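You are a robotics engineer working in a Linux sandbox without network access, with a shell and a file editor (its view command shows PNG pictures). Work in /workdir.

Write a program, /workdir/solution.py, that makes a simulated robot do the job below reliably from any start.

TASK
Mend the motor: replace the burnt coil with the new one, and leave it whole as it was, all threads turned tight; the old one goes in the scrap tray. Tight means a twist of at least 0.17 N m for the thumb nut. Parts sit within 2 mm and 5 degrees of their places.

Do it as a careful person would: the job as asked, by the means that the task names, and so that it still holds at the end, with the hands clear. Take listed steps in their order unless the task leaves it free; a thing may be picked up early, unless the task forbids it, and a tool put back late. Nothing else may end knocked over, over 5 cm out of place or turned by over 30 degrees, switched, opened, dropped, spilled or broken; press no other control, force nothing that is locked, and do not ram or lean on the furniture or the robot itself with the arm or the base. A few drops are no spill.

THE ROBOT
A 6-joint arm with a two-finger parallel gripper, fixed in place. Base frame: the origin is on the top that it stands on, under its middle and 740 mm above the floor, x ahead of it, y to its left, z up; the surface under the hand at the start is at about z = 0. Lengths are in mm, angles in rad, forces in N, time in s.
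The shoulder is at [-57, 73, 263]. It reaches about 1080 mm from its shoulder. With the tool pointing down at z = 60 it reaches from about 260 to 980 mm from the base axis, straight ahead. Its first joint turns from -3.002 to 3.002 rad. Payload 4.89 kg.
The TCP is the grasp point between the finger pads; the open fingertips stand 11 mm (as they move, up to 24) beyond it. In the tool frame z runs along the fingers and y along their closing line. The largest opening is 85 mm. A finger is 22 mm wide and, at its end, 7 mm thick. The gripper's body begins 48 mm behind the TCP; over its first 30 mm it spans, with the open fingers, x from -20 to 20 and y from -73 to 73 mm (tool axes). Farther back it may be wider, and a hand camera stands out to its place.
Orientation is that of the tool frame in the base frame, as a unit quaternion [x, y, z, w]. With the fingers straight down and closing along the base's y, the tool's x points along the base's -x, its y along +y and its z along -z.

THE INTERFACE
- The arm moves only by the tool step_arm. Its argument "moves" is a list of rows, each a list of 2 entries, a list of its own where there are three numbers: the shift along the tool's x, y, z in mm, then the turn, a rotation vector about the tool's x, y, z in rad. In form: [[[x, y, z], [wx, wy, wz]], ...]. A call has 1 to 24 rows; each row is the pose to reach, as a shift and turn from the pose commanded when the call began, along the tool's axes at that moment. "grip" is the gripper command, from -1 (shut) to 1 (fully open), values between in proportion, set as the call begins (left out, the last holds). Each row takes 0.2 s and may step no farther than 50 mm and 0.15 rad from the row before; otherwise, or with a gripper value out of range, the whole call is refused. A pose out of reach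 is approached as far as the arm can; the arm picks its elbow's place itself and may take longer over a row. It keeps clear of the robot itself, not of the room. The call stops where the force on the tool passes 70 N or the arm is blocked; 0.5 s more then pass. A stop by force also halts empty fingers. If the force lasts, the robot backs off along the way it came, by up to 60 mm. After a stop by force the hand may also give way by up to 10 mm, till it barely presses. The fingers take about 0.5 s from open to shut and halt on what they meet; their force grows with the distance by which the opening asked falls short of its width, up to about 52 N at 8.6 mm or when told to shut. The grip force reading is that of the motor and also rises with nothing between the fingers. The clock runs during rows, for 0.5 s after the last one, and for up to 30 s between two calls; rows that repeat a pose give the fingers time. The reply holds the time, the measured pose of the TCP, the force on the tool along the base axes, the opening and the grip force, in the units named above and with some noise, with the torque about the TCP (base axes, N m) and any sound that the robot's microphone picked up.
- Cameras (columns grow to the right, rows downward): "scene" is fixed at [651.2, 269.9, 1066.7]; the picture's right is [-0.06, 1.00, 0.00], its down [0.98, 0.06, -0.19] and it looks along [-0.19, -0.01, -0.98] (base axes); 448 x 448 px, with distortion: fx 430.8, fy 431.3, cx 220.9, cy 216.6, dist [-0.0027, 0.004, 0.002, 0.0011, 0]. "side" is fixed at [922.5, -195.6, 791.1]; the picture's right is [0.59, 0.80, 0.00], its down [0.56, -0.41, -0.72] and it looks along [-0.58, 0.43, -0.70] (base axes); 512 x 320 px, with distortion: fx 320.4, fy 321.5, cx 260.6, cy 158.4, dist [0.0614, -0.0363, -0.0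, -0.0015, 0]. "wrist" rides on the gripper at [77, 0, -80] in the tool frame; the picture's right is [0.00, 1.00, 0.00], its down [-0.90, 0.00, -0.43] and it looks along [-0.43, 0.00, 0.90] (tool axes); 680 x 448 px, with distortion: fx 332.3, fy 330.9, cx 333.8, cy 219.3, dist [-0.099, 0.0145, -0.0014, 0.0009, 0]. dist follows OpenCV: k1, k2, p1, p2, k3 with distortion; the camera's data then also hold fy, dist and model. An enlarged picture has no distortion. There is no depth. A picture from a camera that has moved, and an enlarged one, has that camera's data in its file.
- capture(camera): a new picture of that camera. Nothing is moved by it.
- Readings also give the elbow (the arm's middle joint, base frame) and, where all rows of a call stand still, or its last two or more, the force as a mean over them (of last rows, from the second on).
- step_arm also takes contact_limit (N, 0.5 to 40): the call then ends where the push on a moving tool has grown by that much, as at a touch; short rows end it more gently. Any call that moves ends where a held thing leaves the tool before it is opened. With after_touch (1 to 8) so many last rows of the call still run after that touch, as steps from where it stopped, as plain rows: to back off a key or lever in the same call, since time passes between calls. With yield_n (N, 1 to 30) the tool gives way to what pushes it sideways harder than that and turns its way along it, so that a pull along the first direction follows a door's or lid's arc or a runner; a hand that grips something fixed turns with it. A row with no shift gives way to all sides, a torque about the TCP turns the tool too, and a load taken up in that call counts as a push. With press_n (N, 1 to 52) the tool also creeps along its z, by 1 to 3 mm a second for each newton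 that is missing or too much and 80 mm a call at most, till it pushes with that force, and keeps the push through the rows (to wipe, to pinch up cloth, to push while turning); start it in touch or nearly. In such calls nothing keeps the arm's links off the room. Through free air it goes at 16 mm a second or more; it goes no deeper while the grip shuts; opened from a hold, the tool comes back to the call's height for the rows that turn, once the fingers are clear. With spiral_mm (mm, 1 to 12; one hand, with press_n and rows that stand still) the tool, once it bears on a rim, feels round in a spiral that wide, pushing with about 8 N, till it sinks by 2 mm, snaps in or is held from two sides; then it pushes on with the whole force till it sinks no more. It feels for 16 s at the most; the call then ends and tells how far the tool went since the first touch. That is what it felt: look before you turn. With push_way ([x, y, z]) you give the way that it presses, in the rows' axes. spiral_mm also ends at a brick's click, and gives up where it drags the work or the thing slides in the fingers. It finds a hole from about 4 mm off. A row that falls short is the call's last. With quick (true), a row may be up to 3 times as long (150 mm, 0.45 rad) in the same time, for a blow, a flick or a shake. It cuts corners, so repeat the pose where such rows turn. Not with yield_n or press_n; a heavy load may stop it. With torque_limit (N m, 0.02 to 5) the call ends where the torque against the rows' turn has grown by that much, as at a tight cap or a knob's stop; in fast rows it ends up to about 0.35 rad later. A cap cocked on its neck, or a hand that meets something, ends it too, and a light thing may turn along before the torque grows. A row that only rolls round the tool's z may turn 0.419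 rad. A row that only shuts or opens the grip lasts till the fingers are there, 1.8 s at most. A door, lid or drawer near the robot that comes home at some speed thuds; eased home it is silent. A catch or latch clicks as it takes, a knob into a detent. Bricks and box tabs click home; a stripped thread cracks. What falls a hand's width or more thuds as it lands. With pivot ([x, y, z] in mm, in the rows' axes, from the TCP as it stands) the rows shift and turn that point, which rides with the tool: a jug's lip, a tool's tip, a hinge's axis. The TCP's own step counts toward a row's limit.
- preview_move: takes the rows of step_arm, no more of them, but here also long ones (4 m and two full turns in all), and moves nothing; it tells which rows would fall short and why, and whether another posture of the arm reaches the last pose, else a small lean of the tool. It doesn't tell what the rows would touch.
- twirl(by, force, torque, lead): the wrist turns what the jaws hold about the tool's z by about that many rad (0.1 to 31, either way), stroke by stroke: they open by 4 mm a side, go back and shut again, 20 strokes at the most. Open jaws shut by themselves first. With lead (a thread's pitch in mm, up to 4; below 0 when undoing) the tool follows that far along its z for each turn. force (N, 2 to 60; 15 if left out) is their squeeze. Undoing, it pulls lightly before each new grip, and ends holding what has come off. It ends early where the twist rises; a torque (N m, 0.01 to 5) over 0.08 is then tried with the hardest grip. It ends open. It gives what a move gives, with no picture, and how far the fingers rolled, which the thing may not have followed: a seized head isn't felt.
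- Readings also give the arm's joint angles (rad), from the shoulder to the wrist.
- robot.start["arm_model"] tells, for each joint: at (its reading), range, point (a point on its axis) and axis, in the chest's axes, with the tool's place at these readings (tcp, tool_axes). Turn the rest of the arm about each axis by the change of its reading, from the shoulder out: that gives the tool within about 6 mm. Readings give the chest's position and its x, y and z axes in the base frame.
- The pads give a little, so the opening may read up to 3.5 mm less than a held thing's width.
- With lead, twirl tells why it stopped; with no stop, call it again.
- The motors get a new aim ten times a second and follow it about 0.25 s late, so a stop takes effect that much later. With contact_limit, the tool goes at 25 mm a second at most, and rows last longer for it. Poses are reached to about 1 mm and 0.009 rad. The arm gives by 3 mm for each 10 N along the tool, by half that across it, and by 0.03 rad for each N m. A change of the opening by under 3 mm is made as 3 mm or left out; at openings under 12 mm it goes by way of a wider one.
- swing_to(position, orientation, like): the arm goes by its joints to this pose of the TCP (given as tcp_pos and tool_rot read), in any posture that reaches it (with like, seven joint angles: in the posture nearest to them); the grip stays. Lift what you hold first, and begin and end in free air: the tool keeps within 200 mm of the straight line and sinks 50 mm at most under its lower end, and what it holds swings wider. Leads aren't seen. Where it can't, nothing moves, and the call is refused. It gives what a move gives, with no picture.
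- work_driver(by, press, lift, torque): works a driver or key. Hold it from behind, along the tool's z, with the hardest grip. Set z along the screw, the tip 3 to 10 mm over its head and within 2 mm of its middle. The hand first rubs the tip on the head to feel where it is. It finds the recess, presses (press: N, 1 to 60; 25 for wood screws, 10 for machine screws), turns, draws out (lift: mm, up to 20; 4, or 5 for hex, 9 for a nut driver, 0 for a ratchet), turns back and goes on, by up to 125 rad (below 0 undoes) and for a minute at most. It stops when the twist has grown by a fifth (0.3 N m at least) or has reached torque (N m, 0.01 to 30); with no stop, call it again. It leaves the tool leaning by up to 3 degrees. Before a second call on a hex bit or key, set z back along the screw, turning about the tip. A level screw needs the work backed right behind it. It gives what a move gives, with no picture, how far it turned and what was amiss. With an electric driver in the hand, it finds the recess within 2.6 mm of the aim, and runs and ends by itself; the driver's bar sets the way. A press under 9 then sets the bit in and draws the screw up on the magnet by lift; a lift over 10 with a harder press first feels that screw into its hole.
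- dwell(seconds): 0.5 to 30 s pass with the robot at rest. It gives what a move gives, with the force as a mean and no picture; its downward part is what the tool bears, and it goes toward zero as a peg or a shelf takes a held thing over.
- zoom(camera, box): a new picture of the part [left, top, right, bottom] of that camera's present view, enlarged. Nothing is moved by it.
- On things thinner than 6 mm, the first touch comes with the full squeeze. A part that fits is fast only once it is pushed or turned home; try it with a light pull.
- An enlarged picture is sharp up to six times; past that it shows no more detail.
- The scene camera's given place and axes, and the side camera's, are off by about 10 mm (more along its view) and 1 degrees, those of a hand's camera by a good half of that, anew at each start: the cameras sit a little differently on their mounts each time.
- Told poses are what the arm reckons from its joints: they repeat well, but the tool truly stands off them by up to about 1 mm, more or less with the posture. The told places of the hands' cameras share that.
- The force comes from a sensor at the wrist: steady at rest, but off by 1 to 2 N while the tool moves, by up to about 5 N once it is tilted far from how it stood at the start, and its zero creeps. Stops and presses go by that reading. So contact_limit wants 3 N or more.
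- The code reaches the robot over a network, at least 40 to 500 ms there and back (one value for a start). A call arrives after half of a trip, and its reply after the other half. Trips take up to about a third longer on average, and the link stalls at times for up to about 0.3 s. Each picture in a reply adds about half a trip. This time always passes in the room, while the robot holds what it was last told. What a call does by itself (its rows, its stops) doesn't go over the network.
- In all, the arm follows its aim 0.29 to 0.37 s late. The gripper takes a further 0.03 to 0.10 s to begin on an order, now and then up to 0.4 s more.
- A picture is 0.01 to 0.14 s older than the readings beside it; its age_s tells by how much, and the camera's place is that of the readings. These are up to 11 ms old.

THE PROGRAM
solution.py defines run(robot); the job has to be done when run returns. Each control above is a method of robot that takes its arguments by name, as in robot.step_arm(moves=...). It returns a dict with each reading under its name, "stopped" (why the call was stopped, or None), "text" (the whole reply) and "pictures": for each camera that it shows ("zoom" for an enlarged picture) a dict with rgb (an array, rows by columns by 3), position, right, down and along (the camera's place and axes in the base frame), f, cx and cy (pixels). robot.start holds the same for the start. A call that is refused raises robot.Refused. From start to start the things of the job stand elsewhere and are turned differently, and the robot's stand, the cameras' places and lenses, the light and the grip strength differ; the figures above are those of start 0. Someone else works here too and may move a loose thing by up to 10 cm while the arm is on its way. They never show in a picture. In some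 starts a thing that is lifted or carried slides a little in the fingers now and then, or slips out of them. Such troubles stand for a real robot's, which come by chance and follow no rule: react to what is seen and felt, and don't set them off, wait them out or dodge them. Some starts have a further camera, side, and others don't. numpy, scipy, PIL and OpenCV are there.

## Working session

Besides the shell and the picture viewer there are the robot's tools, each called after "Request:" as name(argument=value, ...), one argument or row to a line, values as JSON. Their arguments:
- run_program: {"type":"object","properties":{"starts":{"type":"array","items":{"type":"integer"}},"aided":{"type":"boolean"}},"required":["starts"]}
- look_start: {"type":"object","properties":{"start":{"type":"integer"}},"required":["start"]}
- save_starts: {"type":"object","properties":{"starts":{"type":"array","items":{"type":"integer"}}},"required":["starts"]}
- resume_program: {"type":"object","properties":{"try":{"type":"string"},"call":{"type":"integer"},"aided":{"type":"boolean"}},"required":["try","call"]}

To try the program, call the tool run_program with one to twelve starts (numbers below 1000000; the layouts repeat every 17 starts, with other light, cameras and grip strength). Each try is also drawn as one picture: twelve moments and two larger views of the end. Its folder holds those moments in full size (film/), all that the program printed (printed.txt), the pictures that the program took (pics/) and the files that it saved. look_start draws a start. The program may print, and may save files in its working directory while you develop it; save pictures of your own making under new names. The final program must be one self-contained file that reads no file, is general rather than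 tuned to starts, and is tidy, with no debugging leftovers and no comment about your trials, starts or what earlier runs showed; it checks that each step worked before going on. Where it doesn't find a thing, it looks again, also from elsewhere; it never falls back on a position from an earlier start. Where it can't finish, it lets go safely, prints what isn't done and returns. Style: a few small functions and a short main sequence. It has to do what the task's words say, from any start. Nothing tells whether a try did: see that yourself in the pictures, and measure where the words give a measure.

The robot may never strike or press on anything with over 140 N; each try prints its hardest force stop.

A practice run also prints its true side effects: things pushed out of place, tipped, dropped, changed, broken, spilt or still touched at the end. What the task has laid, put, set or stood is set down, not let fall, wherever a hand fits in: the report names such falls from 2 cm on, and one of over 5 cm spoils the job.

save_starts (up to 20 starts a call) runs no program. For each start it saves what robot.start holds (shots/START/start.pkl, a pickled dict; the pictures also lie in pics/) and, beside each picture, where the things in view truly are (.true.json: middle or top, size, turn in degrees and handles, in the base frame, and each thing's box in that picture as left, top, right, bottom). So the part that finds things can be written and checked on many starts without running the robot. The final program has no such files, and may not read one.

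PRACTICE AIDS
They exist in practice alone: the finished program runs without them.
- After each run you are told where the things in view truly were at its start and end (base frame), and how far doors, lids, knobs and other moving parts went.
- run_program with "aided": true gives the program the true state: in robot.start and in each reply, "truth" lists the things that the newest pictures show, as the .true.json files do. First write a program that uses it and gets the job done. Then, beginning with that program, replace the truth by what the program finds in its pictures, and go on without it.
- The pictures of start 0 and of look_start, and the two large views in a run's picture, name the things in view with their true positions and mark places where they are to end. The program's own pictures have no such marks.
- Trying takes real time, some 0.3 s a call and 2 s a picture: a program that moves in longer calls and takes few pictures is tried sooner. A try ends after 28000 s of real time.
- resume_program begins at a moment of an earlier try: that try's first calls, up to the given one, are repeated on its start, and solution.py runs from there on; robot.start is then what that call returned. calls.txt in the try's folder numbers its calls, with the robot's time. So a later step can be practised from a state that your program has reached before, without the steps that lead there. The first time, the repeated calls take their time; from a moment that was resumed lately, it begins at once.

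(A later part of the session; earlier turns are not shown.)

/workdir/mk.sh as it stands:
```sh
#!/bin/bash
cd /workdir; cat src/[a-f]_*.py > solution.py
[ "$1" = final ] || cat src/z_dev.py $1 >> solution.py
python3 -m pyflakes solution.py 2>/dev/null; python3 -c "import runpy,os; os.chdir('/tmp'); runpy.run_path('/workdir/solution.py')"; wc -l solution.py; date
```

```bash
cd /workdir && cat src/f_job.py src/z_dev.py; cat dev/rep.py
```

```text
# ---------------------------------------------------------------- the job

LOOSE = 34.0  # the opening at which the fingers turn freely between a nut and the shaft
TIGHT = 0.3   # N m, with a margin over the 0.17 that the task asks for


def locate_motor(bench):
    """Finds the motor by its propeller. Two opposite views cancel the error of the camera's mount."""
    arm, part = bench.arm, bench.propeller
    for shot, middle, half in bench.wide_views(part):
        for pose, score in sightings(part, [shot], level(middle, PROPELLER_SEAT), half, count=3)[:1]:
            if score < 0.4:
                continue
            shots = [arm.look_from(pose.pos, 300, yaw) for yaw in (np.pi / 2, -np.pi / 2)]
            views = [sightings(part, [s], level(pose.pos, PROPELLER_SEAT), 40, count=1)[0][0] for s in shots]
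            pose = upright(level((views[0].pos + views[1].pos) / 2, PROPELLER_SEAT), views[0].yaw)
            pose, score = fit(part, pose, shots, FLAT, (30, 22, 16, 12, 9, 6, 4, 3, 2, 2), calibrate=True)
            if score > 0.8:
                part.home, part.pose, part.mounted = pose, pose, True
                bench.motor = upright(level(pose.pos))
                return
            arm.mount[:] = 0
    raise Mishap("the motor was not found")


def measure_motor(bench):
    """Measures the motor, and the camera's mount with it, on the cover's holes and nuts."""
    arm, part, place = bench.arm, shut_cover(), level(bench.motor.pos, COVER_SEAT)
    shots = [arm.look_from(place + [0, side, 0], height, yaw) for side, height, yaw in
             ((-70, 270, 0.0), (70, 270, 0.0), (0, CLEAR, np.pi / 2), (0, CLEAR, -np.pi / 2))]
    pose = sightings(part, shots[-1:], place, 10, count=1)[0][0]
    pose, score = fit(part, upright(place, wrap(pose.yaw, np.pi)), shots, FLAT, (9, 6, 5, 4, 3, 2, 2), calibrate=True)
    if score < 0.7:
        raise Mishap("the motor's cover was not made out")
    motor = bench.motor = upright(level(pose.pos), pose.yaw)
    seats = {bench.cover: COVER_SEAT * UP, bench.old_coil: COIL_SEAT * UP, bench.new_coil: COIL_SEAT * UP,
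             bench.nuts[0]: (-STUD, 0, NUT_SEAT), bench.nuts[1]: (STUD, 0, NUT_SEAT)}
    for part, seat in seats.items():
        part.home = motor @ upright(seat)
        if part is not bench.new_coil:
            part.pose, part.mounted = part.home, True
    bench.propeller.home = upright(motor(PROPELLER_SEAT * UP), bench.propeller.home.yaw)


def straddle(bench, part, foot):
    """Brings the open fingers down round a part on the motor whose foot is at this height."""
    arm, pos, yaw = bench.arm, level(part.home.pos, foot + part.grip), bench.motor.yaw
    arm.travel(pos + 30 * UP, yaw, opening=part.width + 16)
    if arm.move(pos, yaw, stride=3, contact_limit=6) and arm.pose.pos[2] > pos[2] + 2.5:
        raise Mishap(f"the hand met something on its way to the {part.name}")


def is_fast(arm):
    """Tries the gripped part with a light pull; if it resists, goes back."""
    start = arm.aim.pos
    if arm.move(start + 5 * UP, stride=1, contact_limit=5):
        arm.move(start)
        return True
    return False


def stroke(arm, part, angle):
    """Takes a new grip on a nut and turns it by this angle, at most the wrist's whole range."""
    if abs(arm.wrist + angle) > WRIST_END + 0.01:
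        arm.jaws(LOOSE)
        arm.roll(-np.copysign(WRIST_END, angle) - arm.wrist)
    arm.jaws(0)
    if abs(arm.width - part.width) > 4:
        raise Mishap(f"the fingers missed the {part.name}")
    return arm.roll(angle, screw=arm.aim.pos[2] < THREAD_TOP + part.grip or angle > 0, torque_limit=0.6 if angle < 0 else 0.15)


def unscrew(arm, nut):
    for count in range(14):
        stroke(arm, nut, -2 * WRIST_END)
        if count >= 7:
            start = arm.aim.pos
            if not is_fast(arm):
                return arm.move(start)
    raise Mishap("a thumb nut does not come off")


def take_out(bench, part):
    """Lifts a part off the motor or, if it has been dropped since, takes it from where it lies."""
    if not part.mounted:
        return bench.pick_up(part)
    arm, pose = bench.arm, part.home
    straddle(bench, part, pose.pos[2])
    if part in bench.nuts:
        unscrew(arm, part)
        pose = upright(level(arm.pose.pos, arm.pose.pos[2] - part.grip))
    bench.close_on(part, pose)
    part.mounted = False
    clear = STUD_TOP if part in bench.nuts else SHAFT_TOP
    arm.rise(bench.height_for(clear + 5, 0), stride=6)


def remove(bench, part):
    if not bench.arm.load:
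        bench.map_table()
        take_out(bench, part)
    bench.park()


def scrap_old_coil(bench):
    arm, coil, tray = bench.arm, bench.old_coil, bench.tray
    bench.find(tray)
    if coil.mounted:
        take_out(bench, coil)
    else:
        bench.fetch(coil)
    for _ in range(3):
        bench.carry(tray.pose.pos, 0.0)
        arm.rise(CLEAR)
        pose, score = sightings(tray, [arm.look(past_load=True)], tray.pose.pos, 110, count=1)[0]
        if score < SURE or apart(pose.pos, tray.pose.pos) < 10:
            break
        tray.pose = upright(level(pose.pos), pose.yaw)
    bench.set_down(level(tray.pose.pos, TRAY_FLOOR), 0.0, 0.0)
    inside = bench.find(tray).inverse()(bench.find(coil)(20 * UP))
    if abs(inside[0]) > 50 or abs(inside[1]) > 36:
        raise Mishap("the burnt coil is not in the scrap tray")


def insert(bench, part, rim, seat):
    """Fetches a part and lowers it onto the motor. Its foot may catch at the height rim, and is to end at seat."""
    arm, home = bench.arm, part.home
    bench.map_table()
    bench.fetch(part)

    def pose_for(height):
        yaw = wrap(home.yaw - Pose(ZERO, tool_axes(0) @ arm.hold.rot).yaw, part.period) if part.period else home.yaw
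        pitch = -bench.slant if abs(bench.slant) > 0.02 else 0.0
        return bench.tool_for(level(home.pos, height), yaw, pitch), yaw, pitch

    bench.carry(home.pos, pose_for(rim)[1])
    top = STUD_TOP if part in bench.nuts else SHAFT_TOP
    arm.move(*pose_for(top + 6))
    bench.check_hold()
    if abs(bench.slant) > 0.12:
        raise Mishap(f"the {part.name} sits askew in the fingers")
    arm.move(*pose_for(top + 4))
    arm.move(*pose_for(rim + 5), stride=4, contact_limit=8)
    for _ in range(4):
        arm.move(*pose_for(seat - 2), stride=1.5, contact_limit=6)
        foot = (arm.pose @ arm.hold).pos[2]
        if foot < seat + 2:
            return
        if foot > rim - 2.5:
            arm.step([STILL] * 3, press_n=6, spiral_mm=3)
            home = upright((arm.pose @ arm.hold).pos, home.yaw)
    raise Mishap(f"the {part.name} does not go into its place")


def confirm_seated(bench, part):
    """Lets go of a part on the motor and sees that it sits in its place."""
    bench.arm.let_go(part.width + 16)
    pose = bench.examine(part, part.home.pos)
    if not pose or np.linalg.norm(pose.pos - part.home.pos) > 1.8 or pose.tilt > 0.06:
        part.pose = pose or part.pose
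        raise Mishap(f"the {part.name} does not sit in its place")
    part.pose, part.mounted = part.home, True


def fit_new_coil(bench):
    insert(bench, bench.new_coil, 44, COIL_SEAT)
    confirm_seated(bench, bench.new_coil)


def fit_cover(bench):
    insert(bench, bench.cover, SHAFT_TOP - 19, COVER_SEAT)
    confirm_seated(bench, bench.cover)


def fit_nut(bench, nut):
    """Starts a nut on its stud and runs it down to just short of the cover."""
    arm = bench.arm
    insert(bench, nut, STUD_TOP, THREAD_TOP)
    arm.load, nut.pose = None, upright(level(nut.home.pos, THREAD_TOP))
    first = WRIST_END - arm.wrist
    arm.roll(first, screw=True)
    arm.jaws(LOOSE)
    arm.move(level(nut.home.pos, THREAD_TOP + nut.grip - 0.4))
    stroke(arm, nut, 2 * WRIST_END)
    if not is_fast(arm):
        arm.jaws(LOOSE)
        raise Mishap("a thumb nut has not taken its thread")
    nut.pose, nut.mounted = nut.home, True
    for angle in np.full(5, (33 - first - 2 * WRIST_END) / 5):
        if stroke(arm, nut, angle):
            break
    arm.jaws(LOOSE)
    arm.roll(-arm.wrist)


def tighten(bench, nut, torque):
    """Turns a nut on till it resists with this torque; tells how far it turned."""
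    arm, turned = bench.arm, 0.0
    straddle(bench, nut, NUT_SEAT)
    arm.jaws(LOOSE)
    for _ in range(5):
        arm.roll(-WRIST_END - arm.wrist)
        zero, start = arm.reply["ft_torque"][2], arm.wrist
        arm.jaws(0)
        if abs(arm.width - nut.width) > 4:
            raise Mishap("the fingers missed a thumb nut")
        twist = 0.0
        if arm.roll(2 * WRIST_END - 1, screw=True, stride=0.1, torque_limit=0.08):
            while twist < torque and arm.wrist < WRIST_END:
                arm.step([(ZERO, 0.03 * UP), (ZERO, 0.03 * UP)])
                twist = arm.reply["ft_torque"][2] - zero
        turned += arm.wrist - start
        arm.jaws(LOOSE)
        if twist >= torque:
            arm.roll(-arm.wrist)
            return turned
    raise Mishap("a thumb nut does not get tight")


def tighten_nuts(bench):
    for nut in bench.nuts:
        tighten(bench, nut, 0.1)
    for nut in bench.nuts:
        tighten(bench, nut, TIGHT)
    for _ in range(3):
        if max([tighten(bench, nut, TIGHT) for nut in bench.nuts]) < 0.4:
            return
    raise Mishap("the thumb nuts do not stay tight")


def fit_propeller(bench):
    arm, part = bench.arm, bench.propeller
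    insert(bench, part, SHAFT_TOP, PROPELLER_SEAT + 1.5)
    arm.let_go(part.width + 16)
    top = level(part.home.pos, PROPELLER_SEAT + part.height + fingertip(0))
    arm.rise(top[2] + 12)
    arm.jaws(0)
    arm.move(top - 3 * UP, stride=1.5, contact_limit=4)
    for force in (25, 38, 52):
        arm.step([STILL] * 8, press_n=force)
        if "snap" in arm.reply["text"]:
            break
    arm.rise(top[2] + 15)
    confirm_seated(bench, part)


def tidy_up(bench):
    """After a mishap: backs out, and sets down whatever is still held."""
    arm = bench.arm
    if arm.load:
        if apart(arm.pose.pos, bench.motor.pos) < 70:
            arm.rise(bench.height_for(SHAFT_TOP + 8, arm.pitch), stride=6)
        bench.check_hold()
        bench.park()
    else:
        arm.jaws(max(arm.width + 10, 40))
        arm.move(arm.aim.pos - 40 * arm.aim.axis, arm.yaw, arm.pitch, stride=10)
    arm.rise(CLEAR)


def attempt(bench, step, *args):
    """Does a step, and again after a mishap; tells whether it got done."""
    for count in range(7):
        try:
            if count:
                tidy_up(bench)
            step(bench, *args)
            return True
        except (Mishap, bench.arm.robot.Refused) as mishap:
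            print(f"Trouble: {mishap}.")
    return False


def plan(bench):
    return [("finding the motor", locate_motor),
            ("taking off the propeller", remove, bench.propeller),
            ("measuring the motor", measure_motor),
            *[("taking off a thumb nut", remove, nut) for nut in bench.nuts],
            ("taking off the cover", remove, bench.cover),
            ("scrapping the burnt coil", scrap_old_coil),
            ("fitting the new coil", fit_new_coil),
            ("fitting the cover", fit_cover),
            *[("fitting a thumb nut", fit_nut, nut) for nut in bench.nuts],
            ("tightening the thumb nuts", tighten_nuts),
            ("fitting the propeller", fit_propeller)]


def run(robot):
    bench = Bench(robot)
    steps = plan(bench)
    while steps and attempt(bench, *steps[0][1:]):
        steps.pop(0)
    if steps:
        attempt(bench, tidy_up)
        print("Not done: " + "; ".join(step[0] for step in steps) + ".")
    else:
        print("The motor is mended.")


# ================= development hooks =================
import pickle, time, functools
np.set_printoptions(suppress=True, precision=2, linewidth=200)
_log = open('log.txt', 'w', buffering=1)
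_state = {'t': 0.0, 'calls': 0, 'truth': [], 'bench': None}
def _say(*a): print('%6.1f #%d' % (_state['t'], _state['calls']), *a, file=_log)
_print = print
def print(*a, **k):
    if not k: _say('PRINT', *a)
    _print(*a, **k)
def _show(p): return 'None' if p is None else '%s tilt %.1f yaw %.1f' % (p.pos, np.degrees(p.tilt), np.degrees(p.yaw))
class _Robot:
    def __init__(s, r): s._r = r; s.start = r.start; s.Refused = r.Refused
    def __getattr__(s, name):
        f = getattr(s._r, name)
        def g(**k):
            _state['calls'] += 1
            assert _state['t'] < 2600 and _state['calls'] < 3000, 'watchdog'
            r = f(**k)
            _state['t'] = r.get('t', _state['t'])
            if name == 'step_arm':
                heard = [l for l in r['text'].split('\n') if 'heard' in l or 'spiral' in l or 'felt' in l or 'sank' in l]
                _say('   step', len(k['moves']), {a: (round(b, 2) if isinstance(b, float) else b) for a, b in k.items() if a != 'moves'}, r['tcp_pos'], 'j6', r['joint angles'][-1], 'F', r['ft_force'], 'Tz', r['ft_torque'][2], 'w', r['width'], (r['stopped'] or '')[:70], heard or '')
            if name == 'capture':
                _state['truth'] = r.get('truth', []); _state['pic'] = r['pictures']['wrist']
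            return r
        return g
def _truth(name):
    return ' | '.join('%s tilt %s yaw %s z %s' % (t.get('centre'), t.get('tilt'), t.get('yaw'), t.get('foot_top_z')) for t in _state['truth'] if name.split()[-1] in t['name'] and (name.split()[-1] != 'coil' or name in t['name']))
_shots = []
_look = Arm.look
def _look2(self, *a, **k):
    s = _look(self, *a, **k); s.call = _state['calls']
    _shots.append(dict(call=s.call, cam={k: v for k, v in _state['pic'].items() if k != 'rgb'}, tool=tuple(s.tool), width=self.width, mount=self.mount.copy(), truth=_state['truth'], load=self.load and self.load.name, hold=self.load and tuple(self.hold)))
    return s
Arm.look = _look2
_sightings = sightings
def sightings(part, shots, *a, **k):
    r = _sightings(part, shots, *a, **k)
    _say('  sight', part.name, [s.call for s in shots], '; '.join('%s %.2f' % (_show(p), s) for p, s in r[:3]))
    return r
_fit = fit
def fit(*a, **k):
    r = _fit(*a, **k); _state['score'] = r[1]
    if k.get('calibrate'): _say('  calib', _show(r[0]), round(r[1], 2), a[2][0].mount[:3], np.degrees(a[2][0].mount[3:]))
    return r
def _wrap(owner, name, post):
    f = owner[name] if isinstance(owner, dict) else getattr(owner, name)
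    @functools.wraps(f)
    def g(*a, **k):
        r = f(*a, **k); post(r, *a); return r
    if isinstance(owner, dict): owner[name] = g
    else: setattr(owner, name, g)
_wrap(Bench, 'examine', lambda r, b, part, *a: _say(' examine', part.name, _show(r), 'TRUE', _truth(part.name)))
_wrap(Bench, 'see_hold', lambda r, b, g: _say(' hold', b.arm.load.name, 'seen', r and (r.pos, np.degrees(rotvec(r.rot @ b.arm.hold.rot.T))), 'sc %.2f' % _state['score'], 'model', b.arm.hold.pos, 'world', _show(b.arm.pose @ b.arm.hold), 'TRUE', _truth(b.arm.load.name)))
_wrap(Bench, 'best_grasp', lambda r, b, part, pose: _say(' grasp', part.name, r[0], np.degrees(r[1:])))
_wrap(globals(), 'tighten', lambda r, b, n, t: _say(' tighten', t, 'turned', round(r, 2)))
_attempt = attempt
def attempt(bench, step, *args):
    _state['bench'] = bench
    _say('STEP', step.__name__, *[a.name for a in args])
    try: return _attempt(bench, step, *args)
    finally: pickle.dump(_shots, open('shots.pkl', 'wb'))
_run = run
def run(robot):
    _run(_Robot(robot))
    if _state['bench'] and 'truth' in robot.start:
        arm = _state['bench'].arm; arm.look()
        for n in ('propeller', 'nut', 'cover', 'new coil', 'rotor'): _say('END', n, _truth(n))
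import sys,time,glob,pickle; sys.path.insert(0,'/workdir/dev')
exec(''.join(open(f).read() for f in sorted(glob.glob('/workdir/src/[a-f]_*.py'))))
np.set_printoptions(suppress=True, precision=2, linewidth=200)
def grid(ims,out,cols):
    H=max(i.shape[0] for i in ims); W=max(i.shape[1] for i in ims)
    ims=[cv2.cvtColor(i,cv2.COLOR_GRAY2RGB) if i.ndim==2 else i for i in ims]
    ims=[np.pad(i,((0,H-i.shape[0]),(0,W-i.shape[1]),(0,0))) for i in ims]
    while len(ims)%cols: ims.append(ims[0]*0)
    cv2.imwrite(out,np.vstack([np.hstack(ims[i:i+cols]) for i in range(0,len(ims),cols)])[...,::-1])
class Run:
    def __init__(s,name):
        s.dir=glob.glob('/workdir/runs/'+name+'*')[0] if not name.startswith('/') else name
        s.meta={m['call']:m for m in pickle.load(open(s.dir+'/shots.pkl','rb'))}
        s.files=dict(zip(sorted(s.meta),sorted([f for f in glob.glob(s.dir+'/pics/*_wrist.png') if '/000_' not in f],key=lambda f:int(f.split('/')[-1].split('_')[0]))))
    def shot(s,c,mount=None):
        m=s.meta[c]; p=dict(m['cam']); p['rgb']=cv2.imread(s.files[c])[...,::-1]
        sh=Shot(p,Pose(*m['tool']),finger_solids(m['width']),m['mount'].copy() if mount is None else mount); sh.meta=m; sh.raw=p['rgb']; return sh
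def draw(sh,part,pose,img=None,sc=2):
    img=cv2.resize(sh.raw,None,fx=sc,fy=sc,interpolation=cv2.INTER_CUBIC) if img is None else img
    for s in part.solids:
        P,N=outline(s,part,pose,sh)
        for u in sh.project(pose(P)): cv2.circle(img,tuple(((u+0.5)*sc-0.5).round().astype(int).tolist()),1,(255,0,255) if s.tint else (0,255,0),-1)
    return img
def crop(sh,part,pose,size=400,half=None):
    u=sh.project(pose(part.corners)); c=(u.min(0)+u.max(0))/2; h=half or max(np.ptp(u,axis=0))*0.65+4; sc=size/(2*h)
    A=np.array([[sc,0,size/2-c[0]*sc],[0,sc,size/2-c[1]*sc]]); img=cv2.warpAffine(sh.raw,A,(size,size),flags=cv2.INTER_CUBIC)
    for s in part.solids:
        P,N=outline(s,part,pose,sh)
        for v in sh.project(pose(P)): cv2.circle(img,tuple((A@np.r_[v,1]).round().astype(int).tolist()),1,(255,0,255) if s.tint else (0,255,0),-1)
    return img
def show(pose): return '%s tilt %.1f yaw %.1f'%(pose.pos.round(2),np.degrees(pose.tilt),np.degrees(pose.yaw))
```

```bash
cd /workdir && ./mk.sh && sed -i 's/for count in range(7):/for count in range(2):/' solution.py && grep -n "for count in range(2)" solution.py; nproc; free -g
```

```text
1144 solution.py
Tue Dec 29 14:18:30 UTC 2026
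1039:    for count in range(2):
2
               total        used        free      shared  buff/cache   available
Mem:               3           0           3           0           0           3
Swap:              0           0           0
```

Request:
run_program(
  starts=[0,1,3,4],
  aided=true,
)

```text
start 0: the program ran to its end; ended at 1116 s after 610 calls; force stops 0; side effects: none; picture: runs/022_start0/film.png
truly, at the start (base frame, mm): new coil middle [461.0, 218.0, 20.0], turned 20.0 degrees; motor cover middle [300.0, 200.0, 81.0], turned 0.0 degrees; thumb nut middle [254.0, 200.0, 93.0], turned 0.0 degrees; thumb nut middle [346.0, 200.0, 93.0], turned 0.0 degrees; fan propeller middle [299.0, 214.0, 134.0], turned 0.0 degrees; burnt coil middle [300.0, 200.0, 58.0], turned 0.0 degrees; motor scrap top [699.0, 188.0, 4.0], turned -34.0 degrees; fan motor leaflet middle [252.0, 496.0, 133.0], turned -10.0 degrees
truly, at the end (base frame, mm): new coil middle [300.0, 200.0, 58.0], turned 15.0 degrees; motor cover middle [300.0, 199.0, 81.0], turned 0.0 degrees; thumb nut middle [254.0, 200.0, 93.0], turned 152.0 degrees; thumb nut middle [346.0, 200.0, 93.0], turned -136.0 degrees; fan propeller middle [299.0, 214.0, 134.0], turned 1.0 degrees; burnt coil middle [699.0, 189.0, 24.0], turned 1.0 degrees; motor scrap top [699.0, 188.0, 4.0], turned -34.0 degrees; rotor stand middle [490.0, 310.0, 8.0], turned 0.0 degrees; fan motor leaflet middle [252.0, 496.0, 133.0], turned -10.0 degrees; pivot block middle [160.0, -120.0, 15.0], turned -14.0 degrees
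Trouble: the cover has been moved.
The thumb nut has slid in the fingers.
The thumb nut has slid in the fingers.
Trouble: the arm was stopped on its way.
Trouble: the arm was stopped on its way.
Not done: fitting the propeller.

start 1: the program ran to its end; ended at 475 s after 232 calls; force stops 0; side effects: none; picture: runs/022_start1/film.png
truly, at the start (base frame, mm): new coil middle [619.0, 125.0, 20.0], turned -139.0 degrees; motor cover middle [400.0, 200.0, 81.0], turned 0.0 degrees; thumb nut middle [354.0, 200.0, 93.0], turned 0.0 degrees; thumb nut middle [446.0, 200.0, 93.0], turned 0.0 degrees; fan propeller middle [399.0, 214.0, 134.0], turned 0.0 degrees; burnt coil middle [400.0, 200.0, 58.0], turned 0.0 degrees; motor scrap top [782.0, 161.0, 4.0], turned 13.0 degrees; pivot block middle [260.0, -120.0, 15.0], turned -14.0 degrees
truly, at the end (base frame, mm): new coil middle [619.0, 125.0, 20.0], turned -139.0 degrees; motor cover middle [610.0, 5.0, 18.0], turned 0.0 degrees; thumb nut middle [440.0, 325.0, 8.0], turned -158.0 degrees; thumb nut middle [361.0, 325.0, 8.0], turned -158.0 degrees; fan propeller middle [419.0, 30.0, 18.0], turned 0.0 degrees; burnt coil middle [782.0, 162.0, 24.0], turned 4.0 degrees; motor scrap top [782.0, 161.0, 4.0], turned 13.0 degrees; scrap tray middle [782.0, 161.0, 13.0], turned 13.0 degrees; washer rest middle [760.0, -40.0, 7.0], turned -9.0 degrees; rotor stand middle [590.0, 310.0, 8.0], turned 0.0 degrees
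Trouble: the arm was stopped on its way.
Trouble: the burnt coil has been moved.
Trouble: the arm was stopped on its way.
Trouble: the arm was stopped on its way.
Not done: scrapping the burnt coil; fitting the new coil; fitting the cover; fitting a thumb nut; fitting a thumb nut; tightening the thumb nuts; fitting the propeller.

start 3: the program ran to its end; ended at 466 s after 246 calls; force stops 0; side effects: none; picture: runs/022_start3/film.png
truly, at the start (base frame, mm): new coil middle [528.0, 122.0, 20.0], turned -177.0 degrees; motor cover middle [350.0, 200.0, 81.0], turned 0.0 degrees; thumb nut middle [304.0, 200.0, 93.0], turned 0.0 degrees; thumb nut middle [396.0, 200.0, 93.0], turned 0.0 degrees; fan propeller middle [349.0, 214.0, 134.0], turned 0.0 degrees; burnt coil middle [350.0, 200.0, 58.0], turned 0.0 degrees; motor scrap top [701.0, 248.0, 4.0], turned -13.0 degrees; fan motor leaflet middle [350.0, 522.0, 133.0], turned -8.0 degrees; rotor stand middle [540.0, 310.0, 8.0], turned 0.0 degrees
truly, at the end (base frame, mm): motor rotor middle [350.0, 200.0, 86.0], turned 0.0 degrees; new coil middle [350.0, 200.0, 58.0], turned -176.0 degrees; motor cover middle [574.0, 1.0, 18.0], turned 0.0 degrees; thumb nut middle [391.0, 326.0, 8.0], turned -158.0 degrees; thumb nut middle [310.0, 326.0, 8.0], turned -159.0 degrees; fan propeller middle [384.0, 30.0, 18.0], turned 1.0 degrees; burnt coil middle [701.0, 249.0, 24.0], turned 0.0 degrees; motor scrap top [701.0, 248.0, 4.0], turned -13.0 degrees; rotor stand middle [540.0, 310.0, 8.0], turned 0.0 degrees; fan motor leaflet middle [350.0, 522.0, 133.0], turned -8.0 degrees; pivot block middle [210.0, -120.0, 15.0], turned -14.0 degrees; scrap tray middle [701.0, 248.0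, 13.0], turned -13.0 degrees
Trouble: the fingers missed the new coil.
Trouble: the new coil does not sit in its place.
Not done: fitting the new coil; fitting the cover; fitting a thumb nut; fitting a thumb nut; tightening the thumb nuts; fitting the propeller.

start 4: the program ran to its end; ended at 260 s after 130 calls; force stops 0; side effects: none; picture: runs/022_start4/film.png
truly, at the start (base frame, mm): new coil middle [616.0, 170.0, 20.0], turned -91.0 degrees; motor cover middle [400.0, 250.0, 81.0], turned 0.0 degrees; thumb nut middle [354.0, 250.0, 93.0], turned 0.0 degrees; thumb nut middle [446.0, 250.0, 93.0], turned 0.0 degrees; fan propeller middle [399.0, 264.0, 134.0], turned 0.0 degrees; burnt coil middle [400.0, 250.0, 58.0], turned 0.0 degrees; motor scrap top [785.0, 293.0, 4.0], turned 8.0 degrees; rotor stand middle [590.0, 360.0, 8.0], turned 0.0 degrees; scrap tray middle [785.0, 293.0, 13.0], turned 8.0 degrees; washer rest middle [760.0, 10.0, 7.0], turned -9.0 degrees
truly, at the end (base frame, mm): motor rotor middle [400.0, 250.0, 86.0], turned 0.0 degrees; new coil middle [616.0, 170.0, 20.0], turned -91.0 degrees; motor cover middle [400.0, 250.0, 81.0], turned 0.0 degrees; thumb nut middle [360.0, 375.0, 8.0], turned -106.0 degrees; thumb nut middle [446.0, 250.0, 98.0], turned 20.0 degrees; fan propeller middle [419.0, 79.0, 18.0], turned 0.0 degrees; burnt coil middle [400.0, 250.0, 58.0], turned 0.0 degrees; motor scrap top [785.0, 293.0, 4.0], turned 8.0 degrees; rotor stand middle [590.0, 360.0, 8.0], turned 0.0 degrees; fan motor leaflet middle [349.0, 547.0, 133.0], turned 6.0 degrees; scrap tray middle [785.0, 293.0, 13.0], turned 8.0 degrees; pivot block middle [260.0, -70.0, 15.0], turned -14.0 degrees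; washer rest middle [760.0, 10.0, 7.0], turned -9.0 degrees
Trouble: the arm was stopped on its way.
Trouble: the thumb nut slipped out of the fingers.
Not done: taking off a thumb nut; taking off the cover; scrapping the burnt coil; fitting the new coil; fitting the cover; fitting a thumb nut; fitting a thumb nut; tightening the thumb nuts; fitting the propeller.
```

View /workdir/runs/022_start0/film.png

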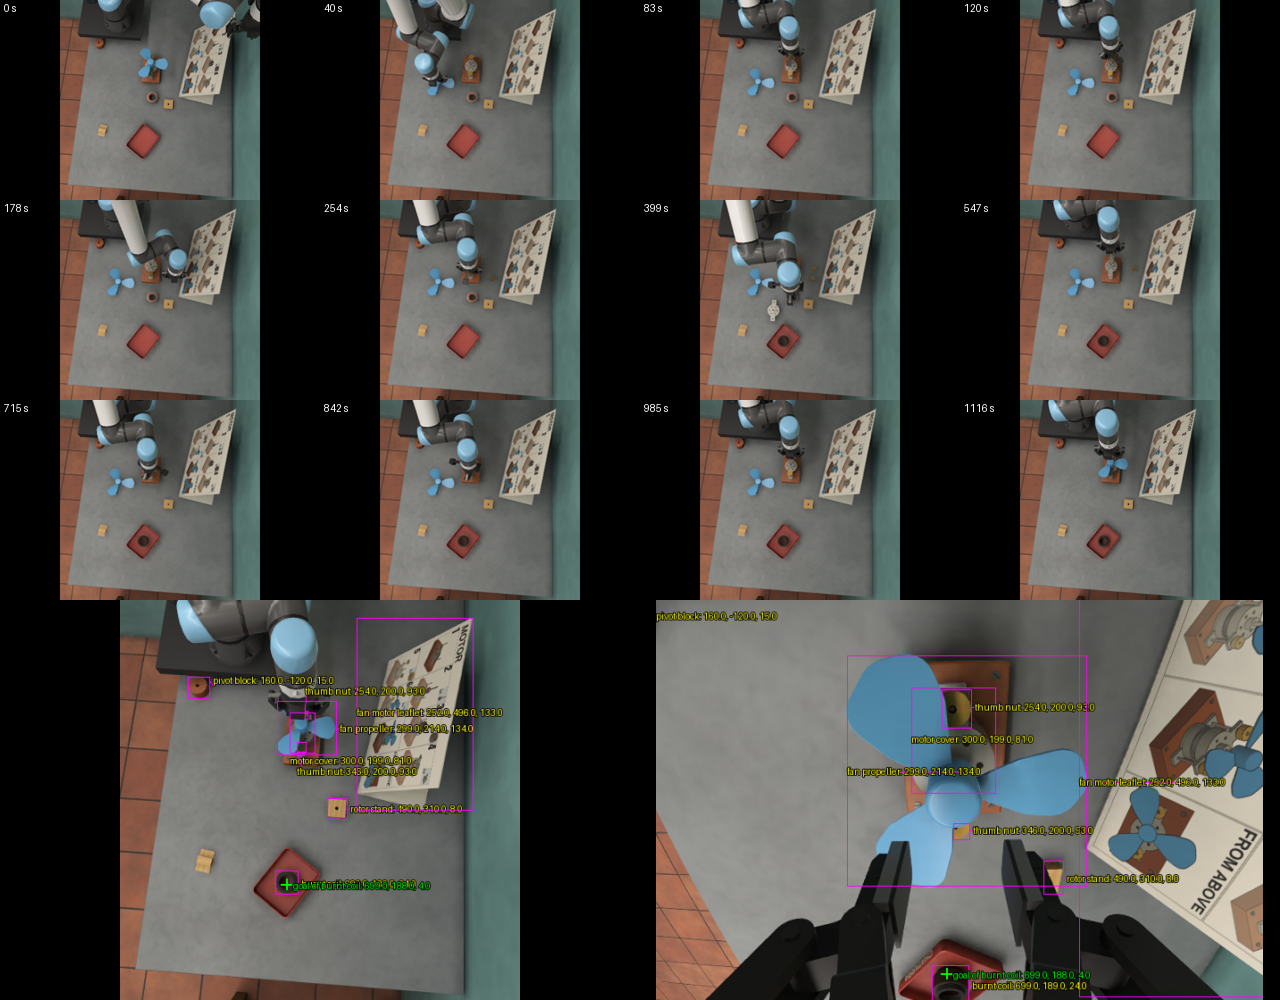

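```bash
cd /workdir && grep -v '   step' runs/022_start0/log.txt | grep -v ' sight' | cut -c1-260 | sed -n 1,200p
```

```text
   0.0 #0 STEP locate_motor
  14.1 #7   calib [300.59 200.37 116.  ] tilt 0.0 yaw -29.3 0.99 [-0.38 -2.48 -1.09] [-0.26  0.12  0.07]
  14.1 #7 STEP remove propeller
  26.5 #13  hold propeller seen (array([ 1.01,  1.43, 43.25]), array([1.05, 0.1 , 0.  ])) sc 0.88 model [ 0.5   0.05 42.8 ] world [300.59 200.37 116.  ] tilt 0.0 yaw -29.3 TRUE [299.0, 214.0, 134.0] tilt 0 yaw 0.0 z [115.0, 152.0]
  43.6 #22 STEP measure_motor
  61.3 #32   calib [300.2  200.71  63.  ] tilt 0.0 yaw -0.1 0.87 [-0.52 -1.94 -2.28] [-0.24 -0.01  0.91]
  61.3 #32 STEP remove thumb nut
 160.0 #73  hold thumb nut seen (array([-0.97, -0.61, 30.45]), array([ 0.32,  0.85, -0.23])) sc 0.96 model [-0.1  0.  30.4] world [254.9 200.2  91. ] tilt 0.0 yaw 0.0 TRUE [254.0, 200.0, 99.0] tilt 1 yaw 20.0 z [91.0, 107.0] | [346.0, 200.0, 93.0] tilt 0 yaw 0
 181.2 #83 STEP remove thumb nut
 279.4 #125  hold thumb nut seen (array([-0.48, -0.56, 30.16]), array([ 0.15, -0.02, -0.46])) sc 0.94 model [-0.11  0.04 30.3 ] world [345.81 200.08  90.2 ] tilt 0.0 yaw -0.0 TRUE [341.0, 326.0, 8.0] tilt 0 yaw -158.0 z [0.0, 16.0] | [346.0, 200.0, 99.0] tilt 
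 300.9 #135 STEP remove cover
 314.4 #143  hold cover seen (array([-0.74,  0.31, 47.96]), array([-0.13, -0.37, -0.06])) sc 0.77 model [-0.3  -0.06 47.7 ] world [300.2  200.34  63.  ] tilt 0.0 yaw -0.1 TRUE [300.0, 200.0, 81.0] tilt 0 yaw 0.0 z [63.0, 98.0]
 333.3 #152 STEP scrap_old_coil
 343.7 #159  examine scrap tray [699.59 188.24  -0.  ] tilt 0.0 yaw 145.6 TRUE [699.0, 188.0, 13.0] tilt 0 yaw -34.0 z [0.0, 25.0]
 355.0 #164  hold burnt coil seen (array([ 0.44,  2.56, 54.58]), array([-6.99,  2.83, -2.06])) sc 0.56 model [-0.01  0.07 54.5 ] world [300.2  200.96  38.  ] tilt 0.0 yaw -0.1 TRUE [300.0, 201.0, 58.0] tilt 0 yaw 0.0 z [38.0, 78.0]
 381.4 #178  examine scrap tray [699.55 188.17  -0.  ] tilt 0.0 yaw 145.5 TRUE [699.0, 188.0, 13.0] tilt 0 yaw -34.0 z [0.0, 25.0]
 385.4 #182  examine burnt coil [690.91 185.22   8.76] tilt 27.1 yaw -9.3 TRUE [699.0, 189.0, 24.0] tilt 0 yaw 1.0 z [4.0, 44.0]
 385.4 #182 STEP fit_new_coil
 399.5 #190  examine new coil [461.01 218.25  -0.  ] tilt 0.0 yaw 21.1 TRUE [461.0, 218.0, 20.0] tilt 0 yaw 20.0 z [0.0, 40.0]
 399.5 #191  grasp new coil [461.01 218.25  54.4 ] [ 0. -0.]
 413.6 #197  hold new coil seen (array([ 2.24,  1.59, 52.04]), array([-1.39,  0.26,  1.23])) sc 0.76 model [-0.07 -0.07 54.6 ] world [461.17 218.44   0.  ] tilt 0.0 yaw 27.3 TRUE [461.0, 219.0, 20.0] tilt 0 yaw 20.0 z [0.0, 40.0]
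 421.1 #202  hold new coil seen (array([ 1.53,  0.51, 51.88]), array([-0.37, -0.44,  3.1 ])) sc 0.75 model [-0.07 -0.07 54.6 ] world [300.47 200.44 140.8 ] tilt 0.0 yaw 27.3 TRUE [300.0, 200.0, 161.0] tilt 0 yaw 20.0 z [141.0, 181.0]
 445.4 #214  examine new coil [300.18 200.3   37.5 ] tilt 0.3 yaw 24.2 TRUE [300.0, 200.0, 58.0] tilt 0 yaw 16.0 z [38.0, 78.0]
 445.4 #214 STEP fit_cover
 454.2 #220  examine cover [540.41 120.87   0.  ] tilt 0.0 yaw 0.0 TRUE [540.0, 120.0, 18.0] tilt 0 yaw 0.0 z [0.0, 35.0]
 454.2 #221  grasp cover [540.41 120.87  48.  ] [ 0.05 -0.  ]
 458.1 #223 PRINT Trouble: the cover has been moved.
 470.4 #232  examine cover None TRUE [605.0, 60.0, 18.0] tilt 0 yaw 7.0 z [0.0, 35.0]
 480.0 #238  examine cover [605.66  60.38  -0.  ] tilt 0.0 yaw 7.0 TRUE [605.0, 60.0, 18.0] tilt 0 yaw 7.0 z [0.0, 35.0]
 480.0 #239  grasp cover [605.66  60.38  48.  ] [ 7.03 -0.  ]
 491.2 #245  hold cover seen (array([-0.43,  0.42, 48.37]), array([-0.01, -0.34, -0.02])) sc 0.88 model [-0.01 -0.   47.9 ] world [605.71  60.09  -0.  ] tilt 0.0 yaw 7.0 TRUE [605.0, 60.0, 18.0] tilt 0 yaw 7.0 z [0.0, 35.0]
 499.7 #250  hold cover seen (array([-0.28,  0.45, 48.34]), array([-0.23, -0.29, -0.08])) sc 0.84 model [-0.01 -0.   47.9 ] world [300.41 200.9  141.  ] tilt 0.3 yaw 0.1 TRUE [300.0, 201.0, 158.0] tilt 0 yaw 0.0 z [141.0, 176.0]
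 521.2 #261  examine cover [300.36 200.64  62.77] tilt 0.3 yaw 0.1 TRUE [300.0, 200.0, 81.0] tilt 0 yaw 0.0 z [63.0, 98.0]
 521.2 #261 STEP fit_nut thumb nut
 530.5 #267  examine thumb nut [345.44 325.01  -0.03] tilt 17.3 yaw 7.5 TRUE [341.0, 326.0, 8.0] tilt 0 yaw -158.0 z [0.0, 16.0] | [280.0, 331.0, 8.0] tilt 0 yaw -159.0 z [0.0, 16.0]
 530.5 #268  grasp thumb nut [336.82 327.57  28.9 ] [-16.56 -17.27]
 541.1 #274  hold thumb nut seen (array([ 1.4 ,  0.93, 30.61]), array([-0.92, 11.  , -0.97])) sc 0.79 model [-0.38  0.1  30.51] world [344.73 325.44  -0.03] tilt 17.3 yaw 9.4 TRUE [341.0, 326.0, 8.0] tilt 0 yaw -158.0 z [0.0, 16.0] | [280.0, 331.0, 8.0] tilt 0
 548.5 #279  hold thumb nut seen (array([ 2.  ,  0.69, 30.61]), array([ 0.36, 16.22, -0.75])) sc 0.84 model [-0.38  0.1  30.51] world [254.18 200.76 105.09] tilt 0.7 yaw 25.0 TRUE [253.0, 201.0, 114.0] tilt 17 yaw -140.0 z [101.0, 127.0] | [280.0, 331.0, 8.0] 
 548.5 #279 PRINT The thumb nut has slid in the fingers.
 632.6 #315 STEP fit_nut thumb nut
 642.2 #322  examine thumb nut [284.51 330.29   0.56] tilt 16.3 yaw 10.2 TRUE [254.0, 200.0, 94.0] tilt 0 yaw 124.0 z [86.0, 102.0] | [280.0, 331.0, 8.0] tilt 0 yaw -159.0 z [0.0, 16.0]
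 642.2 #323  grasp thumb nut [276.35 332.58  29.65] [-15.69 -16.25]
 652.7 #329  hold thumb nut seen (array([ 1.05,  0.36, 31.39]), array([ 0.48, 12.42, -1.97])) sc 0.94 model [-0.18  0.12 30.61] world [283.64 331.52   0.56] tilt 16.3 yaw 12.3 TRUE [254.0, 200.0, 94.0] tilt 0 yaw 124.0 z [86.0, 102.0] | [281.0, 332.0, 8.0] til
 660.2 #334  hold thumb nut seen (array([ 1.96,  0.32, 31.32]), array([-0.16, 16.53, -3.28])) sc 0.96 model [-0.18  0.12 30.61] world [346.32 200.42 105.09] tilt 0.7 yaw 27.0 TRUE [254.0, 200.0, 94.0] tilt 0 yaw 124.0 z [86.0, 102.0] | [345.0, 200.0, 113.0] ti
 660.2 #334 PRINT The thumb nut has slid in the fingers.
 738.3 #368 STEP tighten_nuts
 791.8 #396  tighten 0.1 turned 5.7
 888.0 #464  tighten 0.1 turned 2.61
 911.0 #478  tighten 0.3 turned 0.11
 975.7 #522  tighten 0.3 turned 1.84
 994.7 #533  tighten 0.3 turned 0.06
1025.4 #553  tighten 0.3 turned 0.31
1025.4 #553 STEP fit_propeller
1033.4 #560  examine propeller [385.56  20.99   0.  ] tilt 0.0 yaw -30.0 TRUE [384.0, 35.0, 18.0] tilt 0 yaw 0.0 z [0.0, 36.0]
1033.4 #561  grasp propeller [385.56  20.99  42.5 ] [-0.77 -0.  ]
1043.2 #566  hold propeller seen (array([ 0.44,  0.48, 41.65]), array([ 0.37,  0.05, -0.01])) sc 0.84 model [-0.4  -0.05 42.8 ] world [385.7   20.72  -0.  ] tilt 0.0 yaw -29.9 TRUE [384.0, 35.0, 18.0] tilt 0 yaw 0.0 z [0.0, 36.0]
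1050.9 #571  hold propeller seen (array([ 0.48,  0.56, 42.09]), array([0.22, 0.08, 0.  ])) sc 0.90 model [-0.4  -0.05 42.8 ] world [300.39 201.03 140.9 ] tilt 0.1 yaw -29.5 TRUE [298.0, 215.0, 159.0] tilt 0 yaw 1.0 z [141.0, 177.0]
1069.1 #580 PRINT Trouble: the arm was stopped on its way.
1079.8 #588  examine propeller [300.08 200.33 116.98] tilt 0.1 yaw -29.5 TRUE [299.0, 214.0, 134.0] tilt 0 yaw 1.0 z [116.0, 152.0]
1079.8 #589  grasp propeller [300.13 200.34 159.48] [-0.22  0.07]
1089.4 #594  hold propeller seen (array([ 0.64,  0.33, 43.34]), array([ 0.44, -0.02, -0.01])) sc 0.92 model [ 0.52 -0.01 43.02] world [300.01 200.09 116.98] tilt 0.1 yaw -29.4 TRUE [299.0, 214.0, 134.0] tilt 0 yaw 1.0 z [116.0, 152.0]
1094.2 #598  hold propeller seen (array([ 0.39,  0.34, 43.43]), array([ 0.69, -0.4 , -0.02])) sc 0.90 model [ 0.52 -0.01 43.02] world [300.7  200.77 140.38] tilt 0.1 yaw -29.4 TRUE [299.0, 215.0, 157.0] tilt 1 yaw 1.0 z [138.0, 176.0]
1112.4 #607 PRINT Trouble: the arm was stopped on its way.
1112.4 #607 STEP tidy_up
1115.8 #609 PRINT Not done: fitting the propeller.
1115.8 #610 END propeller [299.0, 214.0, 134.0] tilt 0 yaw 1.0 z [116.0, 152.0]
1115.8 #610 END nut [254.0, 200.0, 93.0] tilt 0 yaw 152.0 z [85.0, 101.0] | [346.0, 200.0, 93.0] tilt 0 yaw -136.0 z [85.0, 101.0]
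1115.8 #610 END cover [300.0, 199.0, 81.0] tilt 0 yaw 0.0 z [63.0, 98.0]
1115.8 #610 END new coil [300.0, 200.0, 58.0] tilt 0 yaw 15.0 z [38.0, 78.0]
1115.8 #610 END rotor [490.0, 310.0, 8.0] tilt 0 yaw 0.0 z [0.0, 16.0]
```

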